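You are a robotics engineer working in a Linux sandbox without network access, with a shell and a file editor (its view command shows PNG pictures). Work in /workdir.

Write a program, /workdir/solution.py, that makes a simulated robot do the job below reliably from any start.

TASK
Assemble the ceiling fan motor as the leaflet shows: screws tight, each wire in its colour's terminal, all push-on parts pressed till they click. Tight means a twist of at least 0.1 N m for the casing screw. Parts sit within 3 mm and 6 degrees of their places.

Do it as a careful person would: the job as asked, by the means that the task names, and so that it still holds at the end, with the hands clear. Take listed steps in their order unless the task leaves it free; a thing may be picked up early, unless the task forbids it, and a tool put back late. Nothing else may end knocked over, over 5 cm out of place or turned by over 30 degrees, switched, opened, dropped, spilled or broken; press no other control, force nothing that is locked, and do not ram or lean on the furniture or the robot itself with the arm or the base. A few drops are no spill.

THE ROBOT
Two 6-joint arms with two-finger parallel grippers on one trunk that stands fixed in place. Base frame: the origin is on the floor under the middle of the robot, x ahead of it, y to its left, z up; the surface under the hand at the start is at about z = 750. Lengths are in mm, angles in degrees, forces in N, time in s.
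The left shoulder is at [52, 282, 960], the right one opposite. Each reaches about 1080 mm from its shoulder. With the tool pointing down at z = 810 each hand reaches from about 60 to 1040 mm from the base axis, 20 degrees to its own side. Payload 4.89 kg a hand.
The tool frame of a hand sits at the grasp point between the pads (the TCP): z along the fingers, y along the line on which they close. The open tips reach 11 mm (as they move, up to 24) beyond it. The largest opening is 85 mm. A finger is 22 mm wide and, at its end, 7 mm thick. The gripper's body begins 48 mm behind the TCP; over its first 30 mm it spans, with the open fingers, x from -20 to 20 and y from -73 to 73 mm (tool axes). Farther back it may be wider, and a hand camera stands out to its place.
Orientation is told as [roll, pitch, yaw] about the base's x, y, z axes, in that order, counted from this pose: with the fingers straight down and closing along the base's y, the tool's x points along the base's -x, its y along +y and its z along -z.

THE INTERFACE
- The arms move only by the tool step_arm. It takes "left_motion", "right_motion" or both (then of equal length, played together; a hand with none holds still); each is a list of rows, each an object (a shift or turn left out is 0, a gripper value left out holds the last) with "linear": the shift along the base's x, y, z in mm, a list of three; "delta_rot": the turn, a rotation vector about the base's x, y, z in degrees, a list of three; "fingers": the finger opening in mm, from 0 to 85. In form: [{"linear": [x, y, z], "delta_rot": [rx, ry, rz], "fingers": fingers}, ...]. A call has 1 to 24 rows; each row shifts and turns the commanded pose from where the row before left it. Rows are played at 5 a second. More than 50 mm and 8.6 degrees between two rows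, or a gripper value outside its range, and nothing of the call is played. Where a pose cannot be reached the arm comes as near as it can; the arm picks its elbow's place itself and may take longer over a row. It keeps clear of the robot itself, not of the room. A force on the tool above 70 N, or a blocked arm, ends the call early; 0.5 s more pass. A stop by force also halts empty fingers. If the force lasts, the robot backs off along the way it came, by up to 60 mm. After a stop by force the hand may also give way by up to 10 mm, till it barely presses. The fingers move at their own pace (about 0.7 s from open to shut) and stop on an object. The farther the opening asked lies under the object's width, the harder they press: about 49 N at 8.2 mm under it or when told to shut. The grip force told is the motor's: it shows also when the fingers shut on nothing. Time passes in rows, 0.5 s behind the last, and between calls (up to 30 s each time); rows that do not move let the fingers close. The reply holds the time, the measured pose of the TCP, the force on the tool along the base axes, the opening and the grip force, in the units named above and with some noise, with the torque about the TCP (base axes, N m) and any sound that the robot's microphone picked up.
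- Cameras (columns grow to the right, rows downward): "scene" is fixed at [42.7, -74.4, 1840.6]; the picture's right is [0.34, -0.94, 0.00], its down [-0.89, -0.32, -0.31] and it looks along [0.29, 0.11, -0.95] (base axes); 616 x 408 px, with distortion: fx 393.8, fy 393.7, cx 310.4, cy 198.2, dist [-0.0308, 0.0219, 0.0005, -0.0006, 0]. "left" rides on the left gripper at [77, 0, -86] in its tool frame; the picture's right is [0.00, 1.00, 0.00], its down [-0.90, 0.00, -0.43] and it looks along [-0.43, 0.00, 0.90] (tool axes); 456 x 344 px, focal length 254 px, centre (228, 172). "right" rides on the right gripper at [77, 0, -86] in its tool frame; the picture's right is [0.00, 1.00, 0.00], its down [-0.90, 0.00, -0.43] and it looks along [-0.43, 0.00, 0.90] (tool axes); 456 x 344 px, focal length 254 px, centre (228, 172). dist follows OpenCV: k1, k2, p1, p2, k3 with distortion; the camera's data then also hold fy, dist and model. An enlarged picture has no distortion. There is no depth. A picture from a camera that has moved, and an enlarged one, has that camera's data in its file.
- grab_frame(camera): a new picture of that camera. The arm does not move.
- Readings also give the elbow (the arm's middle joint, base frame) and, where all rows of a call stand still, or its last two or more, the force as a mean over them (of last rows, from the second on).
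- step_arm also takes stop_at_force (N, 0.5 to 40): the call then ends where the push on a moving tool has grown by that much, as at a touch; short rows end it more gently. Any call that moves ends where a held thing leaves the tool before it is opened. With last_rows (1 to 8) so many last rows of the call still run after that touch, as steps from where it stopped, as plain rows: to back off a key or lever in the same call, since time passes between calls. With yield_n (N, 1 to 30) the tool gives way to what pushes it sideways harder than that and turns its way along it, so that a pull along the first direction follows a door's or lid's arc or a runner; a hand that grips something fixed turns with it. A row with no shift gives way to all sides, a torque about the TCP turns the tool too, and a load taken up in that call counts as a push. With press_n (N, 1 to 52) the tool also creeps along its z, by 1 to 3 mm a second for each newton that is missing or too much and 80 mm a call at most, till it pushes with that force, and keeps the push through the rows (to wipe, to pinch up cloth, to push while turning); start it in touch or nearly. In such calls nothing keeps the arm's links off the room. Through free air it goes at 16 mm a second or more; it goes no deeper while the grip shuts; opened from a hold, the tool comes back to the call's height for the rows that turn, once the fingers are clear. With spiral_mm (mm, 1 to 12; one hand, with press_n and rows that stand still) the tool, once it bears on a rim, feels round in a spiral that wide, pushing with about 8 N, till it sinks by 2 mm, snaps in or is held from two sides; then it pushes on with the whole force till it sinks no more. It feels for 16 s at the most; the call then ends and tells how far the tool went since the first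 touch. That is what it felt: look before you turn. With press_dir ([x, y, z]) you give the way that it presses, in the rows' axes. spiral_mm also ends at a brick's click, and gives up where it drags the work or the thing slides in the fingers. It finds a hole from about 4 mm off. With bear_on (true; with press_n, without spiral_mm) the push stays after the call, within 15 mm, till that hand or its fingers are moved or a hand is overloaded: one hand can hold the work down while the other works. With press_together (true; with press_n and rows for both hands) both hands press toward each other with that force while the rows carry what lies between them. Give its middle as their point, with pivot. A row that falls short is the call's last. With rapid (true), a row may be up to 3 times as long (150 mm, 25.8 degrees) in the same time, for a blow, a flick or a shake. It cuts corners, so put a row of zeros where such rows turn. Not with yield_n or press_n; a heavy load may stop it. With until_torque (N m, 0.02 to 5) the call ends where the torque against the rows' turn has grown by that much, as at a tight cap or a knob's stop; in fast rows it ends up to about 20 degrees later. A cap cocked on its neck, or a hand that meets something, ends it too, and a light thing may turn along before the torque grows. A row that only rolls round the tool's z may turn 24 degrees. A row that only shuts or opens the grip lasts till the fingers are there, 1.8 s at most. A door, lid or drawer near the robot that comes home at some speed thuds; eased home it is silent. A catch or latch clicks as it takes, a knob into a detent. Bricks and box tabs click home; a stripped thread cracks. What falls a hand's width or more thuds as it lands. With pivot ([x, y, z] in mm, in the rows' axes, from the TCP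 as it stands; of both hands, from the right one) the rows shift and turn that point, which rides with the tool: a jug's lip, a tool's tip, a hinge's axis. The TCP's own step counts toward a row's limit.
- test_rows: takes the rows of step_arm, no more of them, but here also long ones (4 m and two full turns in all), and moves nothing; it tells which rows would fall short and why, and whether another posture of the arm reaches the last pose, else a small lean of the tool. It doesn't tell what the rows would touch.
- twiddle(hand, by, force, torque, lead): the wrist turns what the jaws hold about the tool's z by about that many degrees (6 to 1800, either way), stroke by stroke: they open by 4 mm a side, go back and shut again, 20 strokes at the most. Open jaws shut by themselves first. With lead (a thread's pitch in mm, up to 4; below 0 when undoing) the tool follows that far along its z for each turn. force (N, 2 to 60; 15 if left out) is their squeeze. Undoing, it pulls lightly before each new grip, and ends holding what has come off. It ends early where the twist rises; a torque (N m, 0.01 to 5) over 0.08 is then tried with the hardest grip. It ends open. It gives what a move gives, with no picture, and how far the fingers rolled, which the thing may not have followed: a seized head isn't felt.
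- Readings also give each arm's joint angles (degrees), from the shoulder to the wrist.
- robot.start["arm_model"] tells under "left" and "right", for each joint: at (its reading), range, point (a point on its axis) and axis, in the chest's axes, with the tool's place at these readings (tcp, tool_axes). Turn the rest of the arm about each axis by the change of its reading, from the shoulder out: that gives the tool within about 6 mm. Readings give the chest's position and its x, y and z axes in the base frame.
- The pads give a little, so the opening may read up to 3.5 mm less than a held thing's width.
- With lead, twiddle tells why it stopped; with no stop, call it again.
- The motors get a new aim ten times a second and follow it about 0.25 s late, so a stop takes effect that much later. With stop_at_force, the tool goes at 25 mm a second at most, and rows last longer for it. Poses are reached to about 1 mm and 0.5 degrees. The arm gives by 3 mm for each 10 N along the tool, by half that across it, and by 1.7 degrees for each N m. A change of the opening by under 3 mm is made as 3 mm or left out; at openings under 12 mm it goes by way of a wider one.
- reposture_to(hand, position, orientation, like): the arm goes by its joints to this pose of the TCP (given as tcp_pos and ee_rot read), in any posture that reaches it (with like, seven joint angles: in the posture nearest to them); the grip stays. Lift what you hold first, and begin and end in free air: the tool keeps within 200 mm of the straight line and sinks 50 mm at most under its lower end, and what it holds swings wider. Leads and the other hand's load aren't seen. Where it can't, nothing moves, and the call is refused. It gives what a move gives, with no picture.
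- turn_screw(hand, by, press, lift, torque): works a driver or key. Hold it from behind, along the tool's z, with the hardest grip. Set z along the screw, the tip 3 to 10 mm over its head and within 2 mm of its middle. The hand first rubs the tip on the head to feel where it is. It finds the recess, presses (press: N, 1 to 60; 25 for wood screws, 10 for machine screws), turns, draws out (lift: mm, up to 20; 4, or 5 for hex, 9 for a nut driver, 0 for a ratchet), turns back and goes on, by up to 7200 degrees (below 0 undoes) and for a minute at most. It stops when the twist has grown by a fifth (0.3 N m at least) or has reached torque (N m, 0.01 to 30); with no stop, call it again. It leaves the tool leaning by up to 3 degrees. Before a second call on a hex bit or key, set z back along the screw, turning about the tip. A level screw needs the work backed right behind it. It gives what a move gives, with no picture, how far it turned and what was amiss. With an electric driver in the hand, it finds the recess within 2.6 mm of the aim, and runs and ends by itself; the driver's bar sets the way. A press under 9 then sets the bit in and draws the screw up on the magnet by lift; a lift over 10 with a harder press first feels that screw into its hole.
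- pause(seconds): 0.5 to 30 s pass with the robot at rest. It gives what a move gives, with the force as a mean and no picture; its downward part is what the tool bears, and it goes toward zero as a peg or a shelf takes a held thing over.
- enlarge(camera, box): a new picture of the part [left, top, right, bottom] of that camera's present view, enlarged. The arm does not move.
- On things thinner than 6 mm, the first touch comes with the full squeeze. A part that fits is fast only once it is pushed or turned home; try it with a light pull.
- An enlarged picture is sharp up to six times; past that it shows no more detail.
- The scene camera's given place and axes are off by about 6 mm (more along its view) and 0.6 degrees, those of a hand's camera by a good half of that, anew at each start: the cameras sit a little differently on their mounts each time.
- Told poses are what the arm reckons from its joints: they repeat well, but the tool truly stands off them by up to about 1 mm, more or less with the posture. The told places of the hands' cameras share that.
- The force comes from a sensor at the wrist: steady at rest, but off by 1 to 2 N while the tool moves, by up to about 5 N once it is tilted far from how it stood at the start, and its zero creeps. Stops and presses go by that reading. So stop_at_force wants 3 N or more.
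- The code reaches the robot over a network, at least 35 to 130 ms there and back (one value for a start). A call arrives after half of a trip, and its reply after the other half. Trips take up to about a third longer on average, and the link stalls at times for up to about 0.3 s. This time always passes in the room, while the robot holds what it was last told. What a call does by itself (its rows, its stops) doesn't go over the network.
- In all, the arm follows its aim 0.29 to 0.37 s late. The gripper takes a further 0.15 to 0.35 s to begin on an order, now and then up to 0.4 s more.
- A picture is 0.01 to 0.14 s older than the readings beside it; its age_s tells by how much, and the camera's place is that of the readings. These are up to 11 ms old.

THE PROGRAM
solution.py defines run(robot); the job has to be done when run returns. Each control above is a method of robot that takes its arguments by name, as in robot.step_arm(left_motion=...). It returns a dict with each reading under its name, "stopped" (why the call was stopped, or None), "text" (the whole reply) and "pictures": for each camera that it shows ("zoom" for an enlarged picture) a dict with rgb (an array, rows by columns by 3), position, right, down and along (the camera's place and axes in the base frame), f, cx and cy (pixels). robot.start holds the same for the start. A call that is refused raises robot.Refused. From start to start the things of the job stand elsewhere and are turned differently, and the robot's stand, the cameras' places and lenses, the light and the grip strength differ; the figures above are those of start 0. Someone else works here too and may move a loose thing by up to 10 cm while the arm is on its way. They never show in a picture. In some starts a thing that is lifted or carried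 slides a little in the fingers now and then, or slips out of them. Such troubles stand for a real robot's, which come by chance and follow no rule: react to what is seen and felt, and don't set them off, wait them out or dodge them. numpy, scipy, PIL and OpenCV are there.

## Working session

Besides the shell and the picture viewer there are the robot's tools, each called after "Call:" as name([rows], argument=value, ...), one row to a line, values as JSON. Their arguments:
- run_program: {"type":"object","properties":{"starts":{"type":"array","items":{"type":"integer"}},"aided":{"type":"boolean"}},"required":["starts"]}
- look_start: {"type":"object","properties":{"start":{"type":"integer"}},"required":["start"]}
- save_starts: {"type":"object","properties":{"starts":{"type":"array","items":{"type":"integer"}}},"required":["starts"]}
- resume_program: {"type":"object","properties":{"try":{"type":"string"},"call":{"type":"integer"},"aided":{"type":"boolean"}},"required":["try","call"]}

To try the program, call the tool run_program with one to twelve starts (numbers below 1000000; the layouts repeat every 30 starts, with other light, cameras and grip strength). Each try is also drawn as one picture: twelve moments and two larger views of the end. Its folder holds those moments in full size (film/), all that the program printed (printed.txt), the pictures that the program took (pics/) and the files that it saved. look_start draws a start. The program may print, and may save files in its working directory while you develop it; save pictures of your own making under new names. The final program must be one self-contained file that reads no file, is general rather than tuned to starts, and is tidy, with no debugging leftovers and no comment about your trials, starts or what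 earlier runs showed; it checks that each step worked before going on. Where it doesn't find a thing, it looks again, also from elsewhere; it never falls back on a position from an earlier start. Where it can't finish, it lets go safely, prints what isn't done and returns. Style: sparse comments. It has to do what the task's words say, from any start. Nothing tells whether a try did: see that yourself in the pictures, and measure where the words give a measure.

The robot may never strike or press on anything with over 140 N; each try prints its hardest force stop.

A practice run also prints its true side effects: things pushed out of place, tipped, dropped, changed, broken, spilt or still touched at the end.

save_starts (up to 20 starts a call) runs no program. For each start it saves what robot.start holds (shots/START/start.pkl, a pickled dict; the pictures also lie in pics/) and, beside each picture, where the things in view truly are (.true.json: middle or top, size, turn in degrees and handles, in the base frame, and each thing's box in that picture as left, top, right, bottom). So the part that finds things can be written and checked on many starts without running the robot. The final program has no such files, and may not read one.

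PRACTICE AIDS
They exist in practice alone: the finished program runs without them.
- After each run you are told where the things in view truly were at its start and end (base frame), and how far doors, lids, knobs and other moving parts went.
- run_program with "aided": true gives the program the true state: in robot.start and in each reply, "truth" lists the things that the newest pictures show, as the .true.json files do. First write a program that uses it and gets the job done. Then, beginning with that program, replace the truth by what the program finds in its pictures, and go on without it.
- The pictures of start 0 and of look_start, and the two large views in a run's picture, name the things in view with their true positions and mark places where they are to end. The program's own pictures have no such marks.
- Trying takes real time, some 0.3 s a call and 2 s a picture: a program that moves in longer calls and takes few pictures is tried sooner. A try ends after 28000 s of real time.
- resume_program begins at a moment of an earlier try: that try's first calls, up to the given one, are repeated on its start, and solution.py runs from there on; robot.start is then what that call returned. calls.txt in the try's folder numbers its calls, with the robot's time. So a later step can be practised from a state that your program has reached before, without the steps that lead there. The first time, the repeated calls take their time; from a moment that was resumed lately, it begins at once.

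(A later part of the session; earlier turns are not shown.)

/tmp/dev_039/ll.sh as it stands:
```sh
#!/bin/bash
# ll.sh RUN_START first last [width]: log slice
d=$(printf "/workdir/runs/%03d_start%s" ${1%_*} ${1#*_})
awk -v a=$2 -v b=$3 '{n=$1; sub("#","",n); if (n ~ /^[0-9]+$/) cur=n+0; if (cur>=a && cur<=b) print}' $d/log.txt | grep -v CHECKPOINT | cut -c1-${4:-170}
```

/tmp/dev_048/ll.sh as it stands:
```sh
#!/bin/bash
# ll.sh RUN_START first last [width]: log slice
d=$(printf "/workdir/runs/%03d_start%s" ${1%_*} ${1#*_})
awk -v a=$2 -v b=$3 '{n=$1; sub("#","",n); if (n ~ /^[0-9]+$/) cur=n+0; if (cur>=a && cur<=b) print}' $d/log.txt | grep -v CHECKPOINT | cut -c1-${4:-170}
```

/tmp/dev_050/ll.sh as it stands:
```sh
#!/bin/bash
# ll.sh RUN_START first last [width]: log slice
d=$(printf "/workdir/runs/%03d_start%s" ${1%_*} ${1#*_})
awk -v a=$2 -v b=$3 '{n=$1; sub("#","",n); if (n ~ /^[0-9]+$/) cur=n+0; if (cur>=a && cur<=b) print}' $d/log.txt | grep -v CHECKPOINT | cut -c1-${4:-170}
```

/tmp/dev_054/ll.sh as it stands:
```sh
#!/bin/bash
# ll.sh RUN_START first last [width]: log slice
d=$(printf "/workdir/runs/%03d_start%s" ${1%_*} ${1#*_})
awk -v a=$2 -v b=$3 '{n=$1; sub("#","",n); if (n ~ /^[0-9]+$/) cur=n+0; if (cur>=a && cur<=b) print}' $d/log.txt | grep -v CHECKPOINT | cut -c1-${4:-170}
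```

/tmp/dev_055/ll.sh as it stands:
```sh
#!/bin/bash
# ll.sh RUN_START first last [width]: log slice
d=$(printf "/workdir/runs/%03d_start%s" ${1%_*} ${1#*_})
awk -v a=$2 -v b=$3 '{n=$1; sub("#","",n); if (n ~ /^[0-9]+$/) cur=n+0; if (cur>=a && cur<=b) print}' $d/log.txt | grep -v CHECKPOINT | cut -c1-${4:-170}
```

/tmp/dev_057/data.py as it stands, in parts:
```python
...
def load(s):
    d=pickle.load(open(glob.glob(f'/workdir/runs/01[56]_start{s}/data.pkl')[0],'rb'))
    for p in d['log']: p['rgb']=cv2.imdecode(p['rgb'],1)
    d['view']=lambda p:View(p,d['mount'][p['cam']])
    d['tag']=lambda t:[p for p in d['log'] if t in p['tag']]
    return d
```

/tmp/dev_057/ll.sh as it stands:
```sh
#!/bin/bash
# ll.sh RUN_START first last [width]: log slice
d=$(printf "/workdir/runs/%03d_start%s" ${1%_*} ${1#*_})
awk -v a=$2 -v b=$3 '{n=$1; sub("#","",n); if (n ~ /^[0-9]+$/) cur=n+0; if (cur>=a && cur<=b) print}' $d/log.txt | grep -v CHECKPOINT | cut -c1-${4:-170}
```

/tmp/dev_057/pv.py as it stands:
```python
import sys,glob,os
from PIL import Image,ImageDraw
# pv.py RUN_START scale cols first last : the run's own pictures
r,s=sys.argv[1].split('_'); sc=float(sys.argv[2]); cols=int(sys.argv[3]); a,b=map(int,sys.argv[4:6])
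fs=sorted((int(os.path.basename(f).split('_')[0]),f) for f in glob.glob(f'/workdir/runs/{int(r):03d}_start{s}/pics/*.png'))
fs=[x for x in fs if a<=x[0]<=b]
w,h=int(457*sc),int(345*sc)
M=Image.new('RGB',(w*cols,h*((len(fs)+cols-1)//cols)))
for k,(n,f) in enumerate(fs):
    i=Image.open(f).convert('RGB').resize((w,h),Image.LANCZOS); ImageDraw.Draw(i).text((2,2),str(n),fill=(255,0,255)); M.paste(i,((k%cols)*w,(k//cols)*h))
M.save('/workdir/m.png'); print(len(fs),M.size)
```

```bash
cd /workdir && dev/ll.sh 61_271 616 656 200; echo ...; dev/ll.sh 61_271 756 790 200
```

```text
  616 L5  p[193.4,-224.8,799.5] r[-0.1,-0.3,-0.2] F[1.2,-0.5,0.0] op20.4 g19 
#616 t1042 DROP screw 7
  617 L7  f=28 p[353.8,-148.4,835.3] r[-0.3,0.0,-0.2] F[0.6,-0.8,0.0] op28.3 g0 
  618 L4  f=36 p[353.9,-148.3,835.3] r[-0.3,-0.1,-0.2] F[0.5,-0.9,0.5] op36.5 g0 
  619 L1  f=0 p[353.9,-148.4,835.3] r[-0.3,-0.1,-0.2] F[0.5,-1.0,0.7] op0.0 g46 
  620 L3  p[353.9,-148.4,835.3] r[-0.3,-0.1,-0.2] F[0.4,-1.1,0.5] op0.0 g45 
#620 t1049 TROUBLE Trouble('the screw slipped out')
  621 R7  p[429.9,-360.5,1440.3] r[0.0,0.1,-0.1] F[0.9,-0.4,0.0] op85.2 g0 
  623 L1  p[353.9,-148.1,846.5] r[-0.3,-0.1,-0.2] F[0.6,-0.7,0.4] op0.0 g46 
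  624 L14  f=85 p[428.6,118.4,881.0] r[0.3,-0.1,29.9] F[0.0,-0.5,0.6] op85.2 g0 
  626 L6  f=85 p[373.2,86.6,874.4] r[-0.1,0.1,29.9] F[1.0,-0.9,0.4] op85.2 g0 
#627 t1059 measure screw hole <370.2,85.2,791.9 t0.0 b-0 y-0.1> <370.5,85.2,791.5 t0.4 b-149 y-0.1> 0.93
  628 L16  p[428.8,360.0,1440.7] r[-0.3,-0.2,-0.1] F[0.1,-0.7,0.3] op85.2 g0 
  630 R24  f=85 p[425.4,-147.6,856.3] r[-0.2,0.0,-0.1] F[0.7,-0.5,0.0] op85.2 g0 
  632 R6  f=85 p[362.5,-149.8,840.4] r[0.3,0.1,-0.1] F[0.9,-0.5,0.2] op85.2 g0 
#633 t1071 inspect screw right <352.6,-164.0,754.0 t86.1 b-145 y-145.4> 0.03
   truth casing screw [290,238,766] z[758,774] tilt 79 yaw 137
   truth casing screw [305,-208,766] z[758,774] tilt 79 yaw -126
   truth casing screw [501,10,796] z[786,806] tilt 0 yaw -109
#633 t1071 inspect screw right <352.6,-164.0,754.0 t86.1 b-145 y-145.4> 0.03
   truth casing screw [290,238,766] z[758,774] tilt 79 yaw 137
   truth casing screw [305,-208,766] z[758,774] tilt 79 yaw -126
   truth casing screw [501,10,796] z[786,806] tilt 0 yaw -109
  634 R8  f=85 p[412.5,-148.3,1041.1] r[0.1,13.9,0.2] F[0.9,-0.7,-0.3] op85.2 g0 
#637 t1103 spot screw (([-124.0,-28.0] 0.69) ([-110.0,-219.0] 0.53) ([-129.0,-401.0] 0.32) ([-39.0,-414.0] 0.32) ([52.0,-408.0] 0.32))
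  639 R11  f=85 p[356.8,-19.0,854.3] r[0.0,0.1,0.2] F[0.5,-0.5,-0.1] op85.2 g0 
  641 R6  f=85 p[292.0,-18.1,838.1] r[0.0,0.1,-0.3] F[0.5,-0.7,0.6] op85.2 g0 
#642 t1110 inspect screw right <293.1,-21.2,770.3 t22.3 b-66 y-72.9> 0.51
   truth casing screw [290,238,766] z[758,774] tilt 79 yaw 137
   truth casing screw [305,-208,766] z[758,774] tilt 79 yaw -126
   truth casing screw [501,10,796] z[786,806] tilt 0 yaw -109
#642 t1110 inspect screw right <293.1,-21.2,770.3 t22.3 b-66 y-72.9> 0.51
   truth casing screw [290,238,766] z[758,774] tilt 79 yaw 137
   truth casing screw [305,-208,766] z[758,774] tilt 79 yaw -126
   truth casing screw [501,10,796] z[786,806] tilt 0 yaw -109
  644 R1  p[291.7,-18.2,840.3] r[0.0,0.1,-0.3] F[0.7,-0.2,0.0] op85.2 g0 
  645 R10  f=85 p[371.0,-209.7,850.6] r[0.0,0.1,0.3] F[0.2,-0.1,-0.1] op85.2 g0 
  647 R6  f=85 p[306.5,-209.1,834.9] r[0.1,-0.4,-0.3] F[0.0,-0.4,0.2] op85.2 g0 
#648 t1145 inspect screw right <304.5,-208.7,765.3 t79.1 b-71 y-71.6> 0.93
   truth casing screw [290,238,766] z[758,774] tilt 79 yaw 137
   truth casing screw [305,-208,766] z[758,774] tilt 79 yaw -126
   truth casing screw [501,10,796] z[786,806] tilt 0 yaw -109
#649 t1145 pick screw right <305.1,-219.8,786.9 t180.0 b0 y93.7> 15.19 27.19 548.01
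  650 R12  f=27 p[305.7,-220.0,808.1] r[-0.1,-0.1,-86.2] F[0.6,-0.1,0.0] op26.9 g0 
  651 R1 stop_at_force=5.0 p[304.5,-220.0,805.2] r[-0.1,-0.1,-86.1] F[0.7,-0.4,0.0] op26.9 g0 
  652 R2  p[305.9,-220.1,805.2] r[-0.1,0.5,-86.6] F[1.0,-0.3,-0.3] op26.9 g0 
  653 R2  p[304.7,-220.3,804.0] r[-0.1,-0.1,-86.1] F[0.7,-0.6,0.1] op26.9 g0 
  654 R11 stop_at_force=4 p[305.2,-219.8,797.5] r[-0.1,0.0,-86.1] F[0.9,-0.4,-0.1] op26.9 g0 TOUCH
  655 R1  p[303.9,-220.0,815.1] r[-0.1,0.0,-86.1] F[0.4,-0.5,-0.3] op26.9 g0 
#655 t1162 TROUBLE Trouble('a finger met something beside the screw')
...
  756 R1  p[300.4,-226.9,815.1] r[-0.2,-0.2,78.7] F[0.0,-0.6,-0.5] op31.2 g0 stops so far: 2, the hardest at 132 N
#756 t1329 TROUBLE Trouble('a finger met something beside the screw')
  758 R1  p[300.4,-227.1,831.9] r[-0.2,-0.2,78.7] F[0.4,-0.7,-0.5] op31.2 g0 stops so far: 2, the hardest at 132 N
  759 R17  f=85 p[428.8,119.1,881.0] r[-0.1,0.1,30.2] F[0.1,-1.0,0.1] op85.2 g0 stops so far: 2, the hardest at 132 N
  761 R6  f=85 p[373.3,86.0,875.7] r[0.2,0.0,29.9] F[0.5,-0.4,-0.1] op85.2 g0 stops so far: 2, the hardest at 132 N
#762 t1337 measure screw hole <370.2,85.2,791.9 t0.0 b-0 y-0.1> <370.5,85.3,791.7 t0.4 b20 y-0.1> 0.96
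  764 R1  p[373.1,86.1,915.2] r[0.3,-0.1,29.9] F[0.5,-0.7,-0.2] op85.2 g0 stops so far: 2, the hardest at 132 N
  765 R15  f=85 p[372.5,-208.5,854.0] r[-0.2,0.1,0.0] F[0.2,-0.1,-0.1] op85.2 g0 stops so far: 2, the hardest at 132 N
  767 R6  f=85 p[306.9,-208.8,838.7] r[0.3,0.0,0.0] F[0.6,-0.7,0.2] op85.2 g0 stops so far: 2, the hardest at 132 N
#768 t1344 inspect screw right <304.3,-208.9,765.1 t79.3 b-71 y-70.2> 0.93
   truth casing screw [290,238,766] z[758,774] tilt 79 yaw 137
   truth casing screw [305,-208,766] z[758,774] tilt 79 yaw -126
   truth casing screw [501,10,796] z[786,806] tilt 0 yaw -109
#769 t1344 nudge screw right <311.0,-232.1,788.8 t180.0 b0 y-165.0> [-0.3,1.0,0.0] 595.42
  770 R6  f=0 p[310.6,-232.9,797.9] r[-0.1,0.6,14.9] F[-0.4,-0.7,-0.3] op1.7 g0 stops so far: 3, the hardest at 132 N stopped in row 6 (right hand): the force on the tool passed its limit at 70 N (the
  771 R3  p[310.8,-232.7,798.1] r[-0.1,0.6,14.9] F[0.2,-0.6,-0.1] op12.7 g0 stops so far: 3, the hardest at 132 N
#771 t1354 TROUBLE Trouble('the right arm was stopped on its way')
  773 R1  p[309.7,-233.0,832.5] r[-0.1,0.5,14.9] F[0.1,-0.7,-0.3] op12.7 g0 stops so far: 3, the hardest at 132 N
  774 R17  f=85 p[429.8,118.5,881.1] r[-0.2,0.0,30.1] F[0.5,-0.6,0.1] op85.2 g0 stops so far: 3, the hardest at 132 N
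  776 R6  f=85 p[373.1,86.4,875.7] r[0.3,-0.2,29.6] F[0.6,-0.5,0.0] op85.2 g0 stops so far: 3, the hardest at 132 N
#777 t1361 measure screw hole <370.2,85.2,791.9 t0.0 b-0 y-0.1> <370.5,85.3,791.6 t0.4 b45 y-0.1> 0.96
  779 R1  p[372.4,86.2,914.8] r[0.3,-0.3,29.6] F[0.1,-0.7,-0.6] op85.2 g0 stops so far: 3, the hardest at 132 N
  780 R15  f=85 p[372.5,-208.6,855.2] r[-0.3,0.1,0.3] F[0.5,-0.2,0.3] op85.2 g0 stops so far: 3, the hardest at 132 N
  782 R6  f=85 p[306.9,-209.0,837.7] r[0.2,0.2,-0.2] F[0.5,-0.4,0.7] op85.2 g0 stops so far: 3, the hardest at 132 N
#783 t1368 inspect screw right <304.3,-208.9,765.8 t79.2 b-71 y-69.6> 0.91
   truth casing screw [290,238,766] z[758,774] tilt 79 yaw 137
   truth casing screw [305,-208,766] z[758,774] tilt 79 yaw -126
   truth casing screw [501,10,796] z[786,806] tilt 0 yaw -109
#784 t1368 nudge screw right <301.9,-232.1,789.5 t180.0 b0 y165.0> [0.3,1.0,0.0] 596.79
  785 R6  f=0 p[301.7,-231.7,798.0] r[0.0,0.2,-14.9] F[0.6,-0.4,0.2] op2.4 g0 stops so far: 4, the hardest at 132 N stopped in row 6 (right hand): the force on the tool passed its limit at 132 N (the 
  786 R3  p[301.5,-231.8,798.0] r[0.0,0.1,-15.0] F[-0.7,-1.3,3.0] op5.5 g0 stops so far: 4, the hardest at 132 N
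#786 t1378 TROUBLE Trouble('the right arm was stopped on its way')
#786 t1378 FAILED Stuck('the right arm was stopped on its way')
  787 L1  p[430.4,360.3,1439.6] r[-0.2,-0.1,-0.1] F[0.3,-1.0,0.5] op85.2 g0 stops so far: 4, the hardest at 132 N
  788 R17  p[429.9,-359.9,1439.7] r[0.2,-0.1,0.0] F[0.2,-0.6,-0.4] op6.0 g0 stops so far: 4, the hardest at 132 N
   truth wound stator [414.0, 10.0, 829.0] z[768.0, 889.0] tilt 0 yaw -70.0
   truth upper fan casing [414.0, 10.0, 811.0] z[789.0, 832.0] tilt 0 yaw 150.0
   truth stop collar [264.0, 160.0, 775.0] z[770.0, 780.0] tilt 0 yaw -90.0
   truth blue-sealed bearing [414.0, 10.0, 831.0] z[825.0, 836.0] tilt 0 yaw -91.0
   truth casing screw [290.0, 238.0, 766.0] z[758.0, 774.0] tilt 79 yaw 137.0
   truth casing screw [305.0, -208.0, 766.0] z[758.0, 774.0] tilt 79 yaw -126.0
   truth casing screw [501.0, 10.0, 796.0] z[786.0, 806.0] tilt 0 yaw -109.0
   truth nylon terminal holder [253.0, -22.0, 771.0] z[762.0, 780.0] tilt 0 yaw -29.0
   truth running capacitor [212.0, -329.0, 775.0] z[760.0, 791.0] tilt 91 yaw 17.0
   truth red wire tail [424.0, -320.0, 798.0] z[765.0, 832.0] tilt 0 yaw -90.0
   truth blue wire tail [334.0, -320.0, 798.0] z[765.0, 832.0] tilt 0 yaw -90.0
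   truth black wire tail [379.0, -320.0, 798.0] z[765.0, 832.0] tilt 0 yaw -90.0
   truth rubber shaft cap [549.0, -68.0, 770.0] z[762.0, 779.0] tilt 0 yaw 74.0
#789 t1383 STEP 9 screw
```

```bash
cd /workdir && grep -n -i "above 70\|force on the tool\|blocked\|overload" runs/061_start271/log.txt | cut -c1-260 | head -20; cat dev/arm.py
```

```text
737:  744 R5 stop_at_force=4 p[305.7,-233.2,797.9] r[-0.1,0.3,0.1] F[1.4,-0.2,-0.4] op0.0 g47 stops so far: 1, the hardest at 132 N stopped in row 4 (right hand): the force on the tool passed its limit at 132 N (the readings are from after the stop); the comma
738:  745 R5  p[306.2,-233.2,797.8] r[-0.1,0.2,0.1] F[0.3,-0.2,-0.1] op0.0 g46 stops so far: 2, the hardest at 132 N stopped in row 1 (right hand): the force on the tool passed its limit at 100 N (the readings are from after the stop); the commanded pose is no
764:  770 R6  f=0 p[310.6,-232.9,797.9] r[-0.1,0.6,14.9] F[-0.4,-0.7,-0.3] op1.7 g0 stops so far: 3, the hardest at 132 N stopped in row 6 (right hand): the force on the tool passed its limit at 70 N (the readings are from after the stop); the commanded pose i
779:  785 R6  f=0 p[301.7,-231.7,798.0] r[0.0,0.2,-14.9] F[0.6,-0.4,0.2] op2.4 g0 stops so far: 4, the hardest at 132 N stopped in row 6 (right hand): the force on the tool passed its limit at 132 N (the readings are from after the stop); the commanded pose is
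848:  837 R8  f=0 p[315.2,-231.3,797.9] r[0.2,0.0,30.2] F[0.9,-0.6,0.5] op0.0 g46 stops so far: 5, the hardest at 132 N stopped in row 8 (right hand): the force on the tool passed its limit at 76 N (the readings are from after the stop); the commanded pose is 
944:  929 R5 stop_at_force=4 p[307.3,-232.8,798.1] r[0.2,0.2,0.1] F[-0.4,-0.7,0.0] op0.0 g46 stops so far: 6, the hardest at 132 N stopped in row 4 (right hand): the force on the tool passed its limit at 98 N (the readings are from after the stop); the command
954:  938 R6  f=0 p[310.0,-231.9,798.5] r[0.1,0.3,14.9] F[0.1,-0.9,0.7] op6.0 g0 stops so far: 7, the hardest at 132 N stopped in row 6 (right hand): the force on the tool passed its limit at 75 N (the readings are from after the stop); the commanded pose is n
955:  939 R3  p[309.9,-231.8,798.6] r[0.1,0.3,14.9] F[0.0,-1.2,0.3] op6.0 g0 stops so far: 8, the hardest at 132 N stopped in row 3 (right hand): the force on the tool passed its limit at 70 N (the readings are from after the stop); the commanded pose is now t


ARM_BASE = vec(60, 420, 0)
CAMERA_AT = vec(77, 0, -86)
CAMERA_LEAN = 25.55
CAMERA_AXES = np.array([[0, 1, 0], turn_y(-CAMERA_LEAN) @ [-1, 0, 0], turn_y(-CAMERA_LEAN) @ [0, 0, 1]]).T


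class Trouble(Exception):
    """A step did not work out and may be tried again."""


class Miss(Trouble):
    """A trouble that leaves the held thing well in the hand."""


class Stuck(Exception):
    """The job cannot go on."""


def tool(yaw=0.0, lean=0.0):
    """Tool axes; with lean > 0 the fingers point forward (along yaw) and the camera's side is low."""
    return turn_z(yaw) @ turn_y(-lean) @ DOWNWARD


def swing_and_yaw(axes):
    swing = turn_onto(-UP, axes[:, 2])
    return rotvec(swing), bearing(-(swing.T @ axes)[:, 0])


def between(a, b, t):
    """A tool pose on the way from a to b; the wrist unwinds rather than taking the short way round."""
    (swing0, yaw0), (swing1, yaw1) = swing_and_yaw(a.axes), swing_and_yaw(b.axes)
    return Pose(a.at + t * (b.at - a.at), turn(swing0 + t * (swing1 - swing0)) @ tool(yaw0 + t * (yaw1 - yaw0)))


def stages(a, b, pace):
    """Tool poses after a up to b, at most pace (mm) and one row's turn apart."""
    marks = [between(a, b, t).axes for t in np.linspace(0, 1, 5)]
    angle = 4 * max(np.linalg.norm(rotvec(q @ p.T)) for p, q in zip(marks, marks[1:]))
    count = int(np.ceil(max(np.linalg.norm(b.at - a.at) / pace, angle / 8.0) - 1e-3))
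    return [between(a, b, (i + 1) / count) for i in range(count)]


def rows_through(poses, fingers=None):
    rows = [{} if a is b else {"linear": (b.at - a.at).tolist(), "delta_rot": rotvec(b.axes @ a.axes.T).tolist()}
            for a, b in zip(poses, poses[1:])]
    if fingers is not None:
        rows[0]["fingers"] = float(fingers)
    return rows


def tip_reach(opening):
    """How far the finger tips reach beyond the TCP."""
    return float(np.interp(opening, [0, 10, 22, 32, 42, 60, 72, 85], [24.1, 24.4, 24.1, 23.4, 22.4, 19.1, 15.8, 11]))


class Link:
    """The robot and its latest reply."""

    def __init__(self, robot):
        self.robot, self.reply = robot, robot.start
        self.clicks = 0

    def call(self, name, **arguments):
        self.reply = getattr(self.robot, name)(**arguments)
        self.clicks += bool(re.search("heard:.*(snap|click)", self.reply["text"]))
        return self.reply


class Arm:
    def __init__(self, link, side):
        self.link, self.side = link, side
        self.sign = 1 if side == "left" else -1
        self.base = ARM_BASE * [1, self.sign, 1]
        self.mount, self.offset = np.zeros(6), np.zeros(3)
        self.load, self.held_width = None, 0.0

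    def reading(self, name):
        return self.link.reply[f"{self.side}_{name}"]

    @property
    def pose(self):
        turned = Rotation.from_euler("xyz", self.reading("ee_rot"), degrees=True).as_matrix()
        return Pose(self.reading("tcp_pos") + self.offset, turned @ DOWNWARD)

    @property
    def yaw(self):
        return swing_and_yaw(self.pose.axes)[1]

    @property
    def opening(self):
        return float(self.reading("opening"))

    @property
    def wrist(self):
        return float(self.reading("joint angles")[-1])

    @property
    def twist(self):
        return float(self.reading("ft_torque")[2])

    @property
    def bearing_down(self):
        return float(self.reading("force")[2])

    @property
    def gripping(self):
        return self.reading("gripper_force") > 2 and self.opening > max(1.0, 0.4 * self.held_width)

    @property
    def carried(self):
        return self.pose @ self.load.pose

    @property
    def holds_by_top(self):
        return self.load.pose.axis[2] < -0.7

    def cramped_at(self, point):
        """Whether the point lies close before the other arm's shoulder."""
        return point[0] < 330 and point[1] * self.sign < -100

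    def play(self, rows, **options):
        return self.link.call("step_arm", **{f"{self.side}_motion": rows}, **options)

    def move(self, *goals, pace=45.0, fingers=None, rest=0, **options):
        """Moves through the goals; tells whether no call was stopped."""
        poses = [self.pose]
        for goal in goals:
            poses += stages(poses[-1], goal, pace)
        rows = rows_through(poses + poses[-1:] * max(rest, len(poses) == 1), fingers)
        return not any(self.play(rows[i:i + 24], **options)["stopped"] for i in range(0, len(rows), 24))

    def shift(self, by, **options):
        return self.move(self.pose.shifted(by), **options)

    def settle(self, goal):
        for _ in range(2):
            if np.linalg.norm(self.pose.at - goal.at) > 0.45 or np.linalg.norm(rotvec(goal.axes @ self.pose.axes.T)) > 0.3:
                self.move(goal, pace=15, rest=1)

    def reaches(self, goals, fingers=None):
        poses = [self.pose]
        for goal in goals:
            poses += [between(poses[-1], goal, 0.5), goal]
        return "short" not in self.link.robot.test_rows(**{f"{self.side}_motion": rows_through(poses, fingers)})["text"]

    def roll(self, degrees, about=(0, 0, 0), pace=23.0, **options):
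        """Turns the tool round its own z, through the point about (tool axes), counter-clockwise seen from above."""
        count = max(1, int(np.ceil(abs(degrees) / pace)))
        rows = [{"delta_rot": (-degrees / count * self.pose.axis).tolist()} for _ in range(count)]
        if np.any(about):
            options["pivot"] = (self.pose.axes @ vec(*about[:2], 0)).tolist()
        return self.play(rows + [{}] * 2, **options)

    def grip(self, opening):
        self.play([{"fingers": float(opening)}])

    def touch(self, goal, force=5.0, pace=2.0):
        """Moves toward the goal until something is felt; tells whether it was."""
        return not self.move(goal, pace=pace, stop_at_force=force)

    def ease_off(self, gap):
        """Draws the tool back from a touch by about that much; so short a move may need a second go."""
        start = self.pose
        for extra in (0, 0.3, 0.6):
            left = gap + (self.pose.at - start.at) @ start.axis
            if left > 0.55:
                self.shift(-(left + extra) * start.axis)

    def press(self, force, rows=4, **options):
        return self.play([{}] * rows, press_n=force, **options)

    def picture(self):
        return View(self.link.robot.grab_frame(camera=self.side)["pictures"][self.side], self.mount, self.offset)

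    def enlarged(self, middle, half_height):
        half = vec(456 / 344, 1) * np.clip(half_height, 24, 171)
        middle = np.clip(middle, half, vec(456, 344) - half)
        box = [float(v) for v in (*(middle - half), *(middle + half))]
        return View(self.link.robot.enlarge(camera=self.side, box=box)["pictures"]["zoom"], self.mount, self.offset)

    def close_up(self, point, height):
        """An enlarged picture that covers height (mm) around the point."""
        local = turn(self.mount[3:]).T @ (CAMERA_AXES.T @ (self.pose.local(point) - CAMERA_AT) - self.mount[:3])
        distance = np.linalg.norm(local)
        return self.enlarged(vec(228, 172) + 253.5 * local[:2] / local[2], 127 * height * distance ** 0.5 / local[2] ** 1.5)


def viewpoint(point, distance, yaw=0.0, lean=0.0, slant=CAMERA_LEAN):
    """The tool pose that shows the point from that distance, slant degrees off the tool's axis."""
    axes = tool(yaw, lean)
    return Pose(point - axes @ (CAMERA_AT + distance * turn_y(-slant) @ UP), axes)
```

```bash
cd /workdir && dev/ll.sh 61_271 740 747 420 | grep -v truth; python3 dev/pv.py 61_271 1.4 2 646 648 2>&1 | tail -2; cat dev/bench.py
```

```text
  740 R6  f=85 p[307.6,-208.3,838.5] r[0.3,0.0,0.1] F[0.8,-0.6,0.3] op84.7 g0 
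#741 t1299 inspect screw right <304.3,-208.7,765.6 t79.3 b-71 y-71.3> 0.91
#742 t1299 nudge screw right <306.4,-232.6,789.3 t180.0 b0 y180.0> [0.0,1.0,0.0] 594.41
  743 R6  f=0 p[306.0,-233.3,798.8] r[-0.1,0.4,0.1] F[1.0,-0.7,0.1] op0.0 g46 
  744 R5 stop_at_force=4 p[305.7,-233.2,797.9] r[-0.1,0.3,0.1] F[1.4,-0.2,-0.4] op0.0 g47 stops so far: 1, the hardest at 132 N stopped in row 4 (right hand): the force on the tool passed its limit at 132 N (the readings are from after the stop); the commanded pose is now the m
  745 R5  p[306.2,-233.2,797.8] r[-0.1,0.2,0.1] F[0.3,-0.2,-0.1] op0.0 g46 stops so far: 2, the hardest at 132 N stopped in row 1 (right hand): the force on the tool passed its limit at 100 N (the readings are from after the stop); the commanded pose is now the m
  747 R1  p[305.5,-233.3,832.2] r[-0.1,0.1,0.1] F[0.1,-0.2,-0.3] op0.0 g45 stops so far: 2, the hardest at 132 N
    ~~~~~~~~~~~~~~~~^^^^^^^^^^^^^^^^
ValueError: cannot write empty image


# The job board in its own axes (origin under the casing's middle): its edges and what stands up from it.
BOARD_LOW, BOARD_HIGH = vec(-205, -440), vec(165, 440)
SEAT_HEIGHT = 11.0
WALL_Y = 612.0
NEST = [
    (vec(0, 0, 31), 96),
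    *[(106 * heading(angle) + step * heading(angle + 90) + 14 * UP, 9) for angle in (60, 180, 300) for step in (-11, 0, 11)],
]
FIXTURES = NEST + [
    (vec(-110, -205, 14), 25),
    *[(vec(-160, y, 9), 8) for y in (5, 45, 85)],
    *[(vec(-150, y, 14), 8) for y in (150, 275, 345)],
    *[(vec(x, -330, 14), 8) for x in (10, -35, -80)],
]
# The leaflet leans back behind the board; these bound the places that it may take.
LEAFLET_FOOT, LEAFLET_SLOPE, LEAFLET_SIDE, LEAFLET_TOP = 185.0, 0.36, 265.0, 255.0
DRAWINGS = [(vec(x, y, 0), 45) for x in (218, 265) for y in range(-200, 201, 20)]


@dataclass(eq=False)
class Thing:
    part: Part
    pose: Pose
    likely: float = 1.0  # how much its place looked like it from afar

    @property
    def middle(self):
        return self.pose.point(0, 0, (self.part.top - self.part.foot) / 2)

    def skin(self):
        part = self.part
        rings = [rim(radius, z, int(radius / 3) + 4) for radius in np.arange(part.radius, 0, -25)
                 for z in np.linspace(-part.foot, part.top, int((part.top + part.foot) / 25) + 2)]
        return self.pose.edges(np.vstack(rings))[:, :3]


def dotted(*corners):
    """Points at most 5 mm apart along the line through the corners."""
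    corners = np.array(corners, float)
    return np.vstack([np.linspace(a, b, int(np.linalg.norm(b - a) / 5) + 2) for a, b in zip(corners, corners[1:])])


def gripper_skin(opening):
    """Points on the outside of a gripper, its camera and its wrist, in tool axes."""
    tip, gap = tip_reach(opening), opening / 2
    finger = dotted((11, gap, tip), (11, gap + 7, tip), (11, gap + 9, tip - 18), (11, gap + 15, tip - 37),
                    (20, gap + 28, tip - 52), (20, 73, -48), (20, 0, -48))
    camera = dotted((-40, 25, -70), (100, 25, -68), (100, 25, -110))
    half = np.vstack([*[finger * [x, 1, 1] for x in np.linspace(-1, 1, 7)], *[camera * [1, y, 1] for y in (0, 0.3, 0.7, 1)],
                      dotted((-42, 25, -110), (-48, 35, -290))])
    return np.vstack([half, half * [1, -1, 1]])


def behind_fingers(points, opening):
    """Which points (tool axes) the fingers hide from the hand's camera."""
    hidden = np.zeros(len(points), bool)
    for face in (-11, 11):
        share = (CAMERA_AT[0] - face) / np.maximum(CAMERA_AT[0] - points[:, :1], CAMERA_AT[0] - face)
        _, y, z = (CAMERA_AT + share * (points - CAMERA_AT)).T
        back, out = tip_reach(opening) - z, np.abs(y) - opening / 2
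        hidden |= (points[:, 0] < 11) & (back > -1) & (out > -0.7) & (out < 9 + back)
    return hidden


def gripped_pose(thing, view, opening, doubt=1.0):
    """A held thing's pose in the tool, where it may have slid or swung between the pads; and the fit's quality.
    The doubt scales the shifts and turns that are reckoned with."""
    part = thing.part
    pads = Pose((tip_reach(opening) - min(part.depth, 24) / 2) * UP)

    def off_centre(pose):
        aside = pose.point(0, 0, pose.local(pads.at)[2])[1]
        return aside - np.sign(aside) * ROTOR_WALL * (part is ROTOR)

    def shape(eye):
        edges = inner.edges(part.shape(inner.local(eye)))
        points = edges[:, :3] + pads.at
        return edges[~behind_fingers(points, opening) & view.inside(view.project(points))]

    inner = pads.inverse() @ thing.pose.shifted([0, np.clip(off_centre(thing.pose), -0.6, 0.6) - off_centre(thing.pose), 0])
    spread = vec(1.0, 0.8, 1.5, 1.5 if part.depth < 10 or part is ROTOR else 0.5, 2.0, 1.5 if part.period else 0.2)
    fits = [fit_pose(shape, pads, [view], 0.5 * doubt * spread, part.reaches(1.2, 0.8, 0.5), start)
            for start in likely_changes(shape, pads, view, doubt * spread, 0.3 + part.extent / 150)]
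    pose, share = max([(pads, 0.0)] + [fit for fit in fits if abs(off_centre(fit[0] @ inner)) < 1.8], key=lambda fit: fit[1])
    return pose @ inner, share


def placed(points, pose):
    return points @ pose.axes.T + pose.at


class Bench:
    """What is known to stand on the table."""

    def __init__(self, casing):
        self.board = Pose(casing.at - SEAT_HEIGHT * UP, turn_z(wrap(casing.yaw, 120)))
        self.things = []
        self.littered = []  # where something was laid down and may still lie

    def cylinders(self, but=None, fixtures=FIXTURES, likely=0.0):
        loose = [thing for thing in self.things if thing is not but and thing.likely >= likely]
        return ([(self.board.point(*top), radius) for top, radius in fixtures]
                + [piece for thing in loose for piece in outline(thing.part, thing.pose)])

    def gaps(self, points, but):
        tops, radii = map(np.array, zip(*self.cylinders(but)))
        return np.linalg.norm(points[:, None, :2] - tops[:, :2], axis=2) - radii, tops[:, 2]

    def off_board(self, points):
        local = placed(np.atleast_2d(points), self.board.inverse())[:, :2]
        return np.maximum(BOARD_LOW - local, local - BOARD_HIGH).max(1)

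    def ground(self, points):
        return self.board.at[2] - TABLE_DROP * (self.off_board(points).min() > 0)

    def supports(self, thing):
        """Whether the thing is about as high as one that lies on the table or the board, and off the leaflet."""
        x, y, z = self.board.local(thing.middle)
        return -TABLE_DROP - 5 < z < thing.part.extent + 12 and (x < LEAFLET_FOOT or abs(y) > LEAFLET_SIDE)

    def slopes(self, thing):
        """The rotations by which the thing may be tipped over the board's edges near it."""
        local, reach = self.board.local(thing.middle), thing.part.radius + 10
        steepest = np.degrees(np.arctan2(1.5 * TABLE_DROP, thing.part.radius))
        outward = [side * self.board.axes[:, i] for side, edge in ((-1, BOARD_LOW), (1, BOARD_HIGH)) for i in (0, 1)
                   if abs(local[i] - edge[i]) < reach]
        return [turn(angle * np.cross(UP, way)) for way in outward for angle in steepest * np.linspace(0.25, 1.25, 5)]

    def room(self, points, but=None):
        """How far the points are from all else that stands about."""
        gaps, tops = self.gaps(points, but)
        x, y, z = placed(points, self.board.inverse()).T
        edge = self.off_board(points)[z < 0].min(initial=99) * (z.min() > -TABLE_DROP)
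        leaflet = np.maximum(LEAFLET_FOOT + LEAFLET_SLOPE * z - x, np.abs(y) - LEAFLET_SIDE)[z > 60].min(initial=99)
        return min(np.maximum(gaps, points[:, 2:] - tops).min(), edge, leaflet)

    def rise(self, points, margin, unseen):
        """How far the points must rise to pass over everything, and over unseen things that tall."""
        gaps, tops = self.gaps(points, None)
        x, y, _ = placed(points, self.board.inverse()).T
        leaflet = np.clip((x + 10 - LEAFLET_FOOT) / LEAFLET_SLOPE, 0, LEAFLET_TOP) * (np.abs(y) < LEAFLET_SIDE + 18)
        floor = np.maximum(np.where(gaps < 18, tops, 0).max(1) + margin, self.board.at[2] + np.maximum(leaflet + margin, unseen))
        return max(0.0, (floor - points[:, 2]).max())

    def free_spot(self, side, need=60.0):
        """A bare place on the board, in easy reach of the arm on that side."""
        spots = [self.board.point(x, y, 0) for x in range(-100, 101, 20) for y in range(-300, 221, 20)]
        spots = [spot for spot in spots if flat(spot - ARM_BASE * [1, side, 1]) < 780]
        room = self.gaps(np.array(spots), None)[0].min(1)
        for place in self.littered:
            room = np.minimum(room, np.linalg.norm(spots - place, axis=1) - 15)
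        wish = self.board.point(50, 210 * side, 0)
        return max(zip(spots, room), key=lambda entry: min(entry[1], need) - 0.03 * flat(entry[0] - wish))[0]

    def clears_wall(self, arm, hand):
        """The left forearm stands out beside its wrist, toward the wall."""
        wrist = hand.point(0, 0, -242)
        slew = np.radians(bearing(wrist - arm.base)) + np.arcsin(min(1.0, 127 / flat(wrist - arm.base)))
        forearm = -100 * np.sin(slew) + 195 * np.cos(slew) + 45 * abs(np.sin(slew))
        return self.board.local(wrist)[1] + max(forearm * (arm.sign > 0), 105) < WALL_Y - 10


AWKWARD = 100.0  # from this cost on, a grasp is taken only if neither arm has a better one
NUDGE = 30.0
LEANS = (-30, -45)  # close before its own shoulder, an arm reaches the table only with the tool leaning
FORWARD, BACKWARD = 28, -55  # a thing taken with the one lean and laid down with the other is tipped onto its side


@dataclass
class Grasp:
    hand: Pose
    width: float
    opening: float
    cost: float = 0.0
    final: bool = True  # whether the thing can be fitted or handed on from this grasp
    grounded: bool = False  # whether the finger tips go down to what the thing lies on
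    lean: float = 0.0


def top_grip(thing, axes):
    part = thing.part
    return Pose(thing.pose.point(0, 0, part.top - part.depth + tip_reach(part.width)) - part.aside * axes[:, 0], axes)


def upright_grasps(thing):
    part, pose = thing.part, thing.pose
    if part is HOLDER:
        yaws = wrap(pose.yaw + vec(-90, 90))
    else:
        yaws = np.arange(-165, 166, 15)
    lean = turn_onto(UP, pose.axis) if pose.tilt > 3 else np.eye(3)
    for yaw in yaws:
        for side in (-1, 1) if part is ROTOR else (0,):
            hand = top_grip(thing, lean @ tool(yaw)).shifted(side * ROTOR_WALL * lean @ heading(yaw + 90))
            swing = 200 * abs(lean[:, 2] @ heading(yaw))  # a leaning thing swings unless the pads close along its lean
            for play in (14, 8):
                yield Grasp(hand, part.width, part.width + play, 14 - play + swing)


def low_grasps(thing, bench, point, forward, width, cost, lean=0):
    """Grasps with the fingers' lowest edge beside the point, just under it or on the ground."""
    perch = thing.skin()[:, 2].min()
    for back, play in ((0, 12), (0, 6), (180, 12), (180, 6))[:2 if lean else 4]:
        axes, opening = tool(forward + back, lean), max(width + play, 12.5)
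        edge = axes @ vec(11 * np.sign(lean), 0, tip_reach(width))
        skin = placed(gripper_skin(opening), Pose(point - edge, axes))
        ground = perch if perch > bench.board.at[2] + 12 else bench.ground(skin[skin[:, 2] < skin[:, 2].min() + 1])
        lowest = max(ground + 0.8, point[2] - 7)
        shallow = max(0, lowest + 1.5 - max(point[2], thing.middle[2]))
        if shallow < 3.5:
            yield Grasp(Pose(vec(*point[:2], lowest) - edge, axes), width, opening,
                        cost + 12 - play + 15 * max(shallow, shallow ** 2) + back * (thing.part is DRIVER),
                        final=not cost, grounded=lowest < ground + 1, lean=lean)


def waist_grasps(thing, bench):
    """Across a lying thing and clear of its top end."""
    along, width = thing.part.waist
    return low_grasps(thing, bench, thing.pose.point(0, 0, along), bearing(thing.pose.axis), width, 0)


def tipping_grasps(thing):
    """For a thing that stands on its top end."""
    width = thing.part.waist[1]
    for yaw in range(-90, 91, 15):
        axes = tool(yaw, FORWARD)
        yield Grasp(Pose(thing.middle - axes @ vec(-3, 0, tip_reach(width)), axes), width, width + 12, final=False, lean=FORWARD)


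def rough_grasps(thing, bench):
    """Any grasp that gets the thing into the open, with its thickest place between the pads."""
    along = bearing(thing.pose.axis)
    thickest = thing.pose.point(0, 0, 7.5) if thing.part is SCREW else thing.middle
    for lean in (FORWARD, *LEANS) if thing.pose.tilt < 20 else (0, FORWARD, *LEANS):
        for yaw in [*wrap(along + np.arange(0, 180, 15), 180), bench.board.yaw, bench.board.yaw + 90]:
            ahead, across = heading(yaw), heading(yaw + 90)
            width, skew = np.ptp(thing.skin() @ across), abs(thing.pose.axis @ across)
            cost = AWKWARD + 10 * skew + 28 * skew ** 2 * abs(thing.pose.axis @ ahead)
            fits = width < min(72, 2 * thing.part.radius + 25) and not (lean and abs(yaw) > 45)
            for shift in np.linspace(-1, 1, 13) * max(12, 0.6 * thing.part.extent) if fits else ():
                point = thickest + shift * ahead + (thing.middle - thickest) @ across * across
                lopsided = shift ** 2 + (skew * (point - thing.middle) @ ahead) ** 2
                yield from low_grasps(thing, bench, point, yaw, width, cost + lopsided / 4, lean)


def nudges(thing, bench):
    """The shut fingers set beside the thing to push it into the open: the last resort where it offers no grip."""
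    pieces = outline(thing.part, thing.pose)
    for angle in range(0, 360, 15):
        way = heading(angle)
        top, radius = min(pieces, key=lambda piece: piece[0] @ way - piece[1])
        tip = top - min(1.3 * radius, 9) * UP - (radius + 12) * way
        ends = np.array([at + NUDGE * way - min(size, 9) * UP for at, size in pieces])
        cost = 5 * AWKWARD - 2 * min(bench.room(ends, thing) - 30, 0) + 10 * max(0, bench.off_board(ends).min() - 10)
        yield Grasp(Pose(tip + tip_reach(0) * UP, tool(wrap(angle + 90, 180))), 0, 0, cost, final=False)


def kinship(a, b):
    """1 if two grasps put the fingers in about the same places, less if they are only of one kind and close by."""
    apart = np.linalg.norm(a.hand.at - b.hand.at)
    aligned = np.abs((a.hand.axes * b.hand.axes).sum(0)).min() > np.cos(np.radians(10))
    return 1.0 if apart < 6 and aligned else 0.4 * (apart < 25 and a.final and b.final)


def grasps(thing, bench, failed):
    """The grasps that may leave room for the gripper, the best first."""
    part, tilt = thing.part, thing.pose.tilt
    options = [*(upright_grasps(thing) if tilt < {SCREW: 20, UPPER_CASING: 65}.get(part, 45) else ()),
               *(waist_grasps(thing, bench) if 65 < tilt < 120 and part.waist else ()),
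               *(tipping_grasps(thing) if tilt > 150 and part.waist else ()),
               *(rough_grasps(thing, bench) if part is not DRIVER else ()),
               *(nudges(thing, bench) if not part.weight else ())]
    roomy = []
    for grasp in options:
        room, yaw = bench.room(placed(gripper_skin(grasp.opening), grasp.hand), thing), swing_and_yaw(grasp.hand.axes)[1]
        if room > -6 and abs(yaw) <= 171:
            risks = (room < 3) + 2 * (room < 0.8) + sum(kinship(grasp, other) for other in failed)
            grasp.cost += 3 * max(0, 9 - room) + abs(yaw) / 30 + 1.3 * AWKWARD * risks
            roomy.append(grasp)
    return sorted(roomy, key=lambda grasp: grasp.cost)
```

```bash
cd /workdir && cat dev/pv.py dev/mv.py; ls runs/061_start271 | head -20; ls runs/061_start271/pics | sed -n 1,5p; python3 dev/mv.py 61 1.3 2 271:648
```

```text
import sys,glob,os
from PIL import Image,ImageDraw
# pv.py RUN_START scale cols first last : the run's own pictures
r,s=sys.argv[1].split('_'); sc=float(sys.argv[2]); cols=int(sys.argv[3]); a,b=map(int,sys.argv[4:6])
fs=sorted((int(os.path.basename(f).split('_')[0]),f) for f in glob.glob(f'/workdir/runs/{int(r):03d}_start{s}/pics/*.png'))
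fs=[x for x in fs if a<=x[0]<=b]
w,h=int(457*sc),int(345*sc)
M=Image.new('RGB',(w*cols,h*((len(fs)+cols-1)//cols)))
for k,(n,f) in enumerate(fs):
    i=Image.open(f).convert('RGB').resize((w,h),Image.LANCZOS); ImageDraw.Draw(i).text((2,2),str(n),fill=(255,0,255)); M.paste(i,((k%cols)*w,(k//cols)*h))
M.save('/workdir/m.png'); print(len(fs),M.size)
import sys,glob
from PIL import Image
# mv.py RUN scale cols start:call ...
r=int(sys.argv[1]); sc=float(sys.argv[2]); cols=int(sys.argv[3]); ims=[]
for a in sys.argv[4:]:
    s,c=a.split(':'); ims+=[Image.open(f) for f in sorted(glob.glob(f'/workdir/runs/{r:03d}_start{s}/v{int(c):04d}_*.jpg'))]
w,h=int(457*sc),int(345*sc)
M=Image.new('RGB',(w*cols,h*((len(ims)+cols-1)//cols)))
for k,i in enumerate(ims): M.paste(i.resize((w,h),Image.LANCZOS),((k%cols)*w,(k//cols)*h))
M.save('/workdir/m.png')
calls.txt
d0067.pkl
d0073.pkl
d0092.pkl
d0098.pkl
d0118.pkl
d0131.pkl
d0148.pkl
d0154.pkl
d0172.pkl
d0178.pkl
d0187.pkl
d0200.pkl
d0206.pkl
d0217.pkl
d0227.pkl
d0232.pkl
d0238.pkl
d0256.pkl
d0262.pkl
000_left.json
000_left.png
000_right.json
000_right.png
000_scene.json
```

View /workdir/m.png

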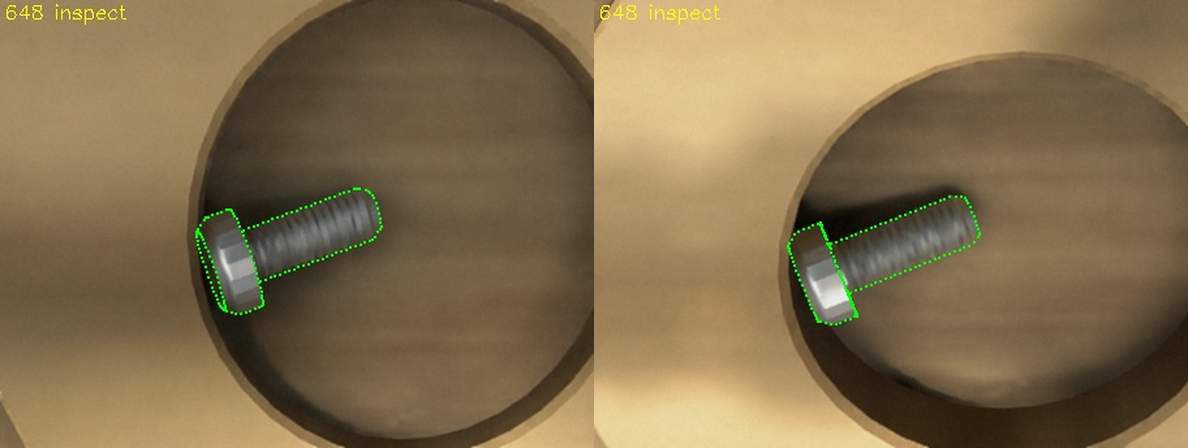

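```bash
cd /workdir && ls runs/061_start271/pics | awk -F_ '{print $1}' | uniq | tr '\n' ' ' | cut -c1-300; echo; ls runs/061_start271/film; ls runs/061_start271 | grep "^v06[3-4]"; sed -n 1,30p dev/t29.py
```

```text
000 004 006 009 011 015 017 020 022 025 026 027 029 030 031 033 034 035 039 042 044 048 050 053 055 058 059 060 062 063 064 066 067 068 071 073 077 079 084 087 1002 1004 1007 1009 1017 1020 1022 1039 1041 1057 1059 1063 1065 1068 1070 1075 1077 107 1081 1083 1087 1089 1093 1095 110 1110 1112 1115 11

00_0s.png
01_48s.png
02_165s.png
03_260s.png
04_444s.png
05_697s.png
06_1063s.png
07_1335s.png
08_1620s.png
09_1924s.png
10_2641s.png
11_3027s.png
v0633_0.jpg
v0633_1.jpg
v0642_0.jpg
v0642_1.jpg
v0648_0.jpg
v0648_1.jpg
exec(open('/workdir/dev/d17.py').read())
import time,os
byname={p.name:p for p in PARTS}
KEY={'red bearing': 'red-sealed', 'blue bearing': 'blue-sealed', 'upper casing': 'upper', 'screw': 'casing screw', 'rubber cap': 'shaft cap'}
def aim(v):
    c=[unit(x.on_level(np.array(x.rgb.shape[1::-1])/2,700)-x.eye) for x in v]
    N=[np.eye(3)-np.outer(a,a) for a in c]; return np.linalg.solve(sum(N),sum(a@x.eye for a,x in zip(N,v)))
def cases(pattern='039_start*'):
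    for lg in sorted(glob.glob(f'/workdir/runs/{pattern}/log.txt')):
        seen={}
        for l in open(lg):
            m=re.match(r'#(\d+) t\d+ inspect ([a-z ]+) (left|right) <.*> ([-\d.]+)',l)
            if m: seen.setdefault(int(m[1]),[m[2]]).append(float(m[4]))
        for n,(name,*scores) in seen.items():
            f=lg[:-7]+f'd{n:04d}.pkl'; d=shot(f); part=byname[name]; near=aim(d['views'])
            ts=[t for t in d['truth'] if KEY.get(name,name) in t['name']]
            v=d['views'][0]
            off=lambda t: np.linalg.norm(np.cross(np.array(t['centre'])-v.eye,unit(near-v.eye)))
            t=min(ts,key=off) if ts else None
            yield dict(f=f,name=name,scores=scores,near=near,truth=t,off=t and off(t),pose=(d['pose'].at,d['pose'].axes))
if __name__=='__main__':
    C=list(cases()); pickle.dump(C,open('/tmp/cases.pkl','wb'))
    for c in C:
        part=byname[c['name']]; t=c['truth']; p=Pose(*c['pose']); mid=Thing(part,p).middle
        there=t and c['off']<20+.25*part.extent
        acc=c['scores'][-1]>part.sure+.04*(len(c['scores'])>1)
        err=t and np.linalg.norm(mid-t['centre'])
        if there and (not acc or len(c['scores'])>1 or err>4+7*(part is HOLDER) or abs(p.tilt-t['tilt'])>8) or (acc and not there):
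            print(c['f'][23:-4],c['name'],c['scores'],'ACC' if acc else 'rej','off',t and round(c['off']),'err',t and round(err),round(p.tilt),t and (t['centre'],t['tilt']))
    print(len(C))
```

```bash
cd /workdir && grep -n "" runs/061_start271/calls.txt | awk '/ 107[0-9]\.| 107[0-9] |t=107|1071|1073|1074|1075/' | head; sed -n 1,3p runs/061_start271/calls.txt
```

```text
632:632 1070.6 s step_arm
633:633 1070.7 s enlarge
1071:1071 1811.1 s step_arm
1073:1073 1813.5 s step_arm
1074:1074 1815.3 s step_arm
1075:1075 1815.3 s test_rows
1 2.7 s step_arm
2 5.3 s step_arm
3 5.3 s grab_frame
```

```bash
cd /workdir && python3 - <<'E'
import json,glob,numpy as np
for f in sorted(glob.glob('runs/061_start271/pics/*.json'),key=lambda f:int(f.split('/')[-1].split('_')[0])):
    n=int(f.split('/')[-1].split('_')[0])
    if 540<n<600:
        d=json.load(open(f)); print(f.split('/')[-1],np.round(d['position']),round(d['f']))
E
```

```text
541_zoom.json [254. 286. 945.] 831
543_zoom.json [188. 286. 927.] 924
554_zoom.json [ 336.   10. 1014.] 865
572_zoom.json [500.  -1. 967.] 1560
574_zoom.json [500. -64. 962.] 1814
579_zoom.json [219.  72. 936.] 1061
581_zoom.json [154.  72. 921.] 1204
```

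```bash
cd /workdir && python3 - <<'E'
import json,glob,numpy as np
for f in sorted(glob.glob('runs/061_start271/pics/*.json'),key=lambda f:int(f.split('/')[-1].split('_')[0])):
    n=int(f.split('/')[-1].split('_')[0])
    if 600<=n<640:
        d=json.load(open(f)); print(f.split('/')[-1],np.round(d['position']),round(d['f']))
E
```

```text
600_zoom.json [443. 210. 941.] 1071
602_zoom.json [378. 210. 925.] 1205
613_zoom.json [453. 351. 932.] 1241
623_zoom.json [579. -11. 955.] 1278
632_zoom.json [502.  19. 979.] 1346
634_zoom.json [501.  84. 963.] 1513
638_zoom.json [361.  82. 967.] 1549
```

```bash
cd /workdir && python3 - <<'E'
import json,glob,numpy as np
from PIL import Image
out=[]
for f in sorted(glob.glob('runs/061_start271/pics/*.json'),key=lambda f:int(f.split('/')[-1].split('_')[0])):
    n=int(f.split('/')[-1].split('_')[0])
    d=json.load(open(f)); p=np.array(d['position'])
    if 640<=n<760 and p[2]>1080 and p[1]<-100:
        print(f.split('/')[-1],np.round(p),round(d['f'])); out.append(f[:-4]+'png')
M=Image.new('RGB',(1400,1056))
for k,f in enumerate(out[:3]): M.paste(Image.open(f).convert('RGB').resize((700,528)),((k%2)*700,(k//2)*528))
M.save('m.png')
E
```

```text
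687_right.json [ 358. -148. 1144.] 254
688_zoom.json [ 358. -148. 1143.] 474
689_zoom.json [ 358. -148. 1143.] 474
```

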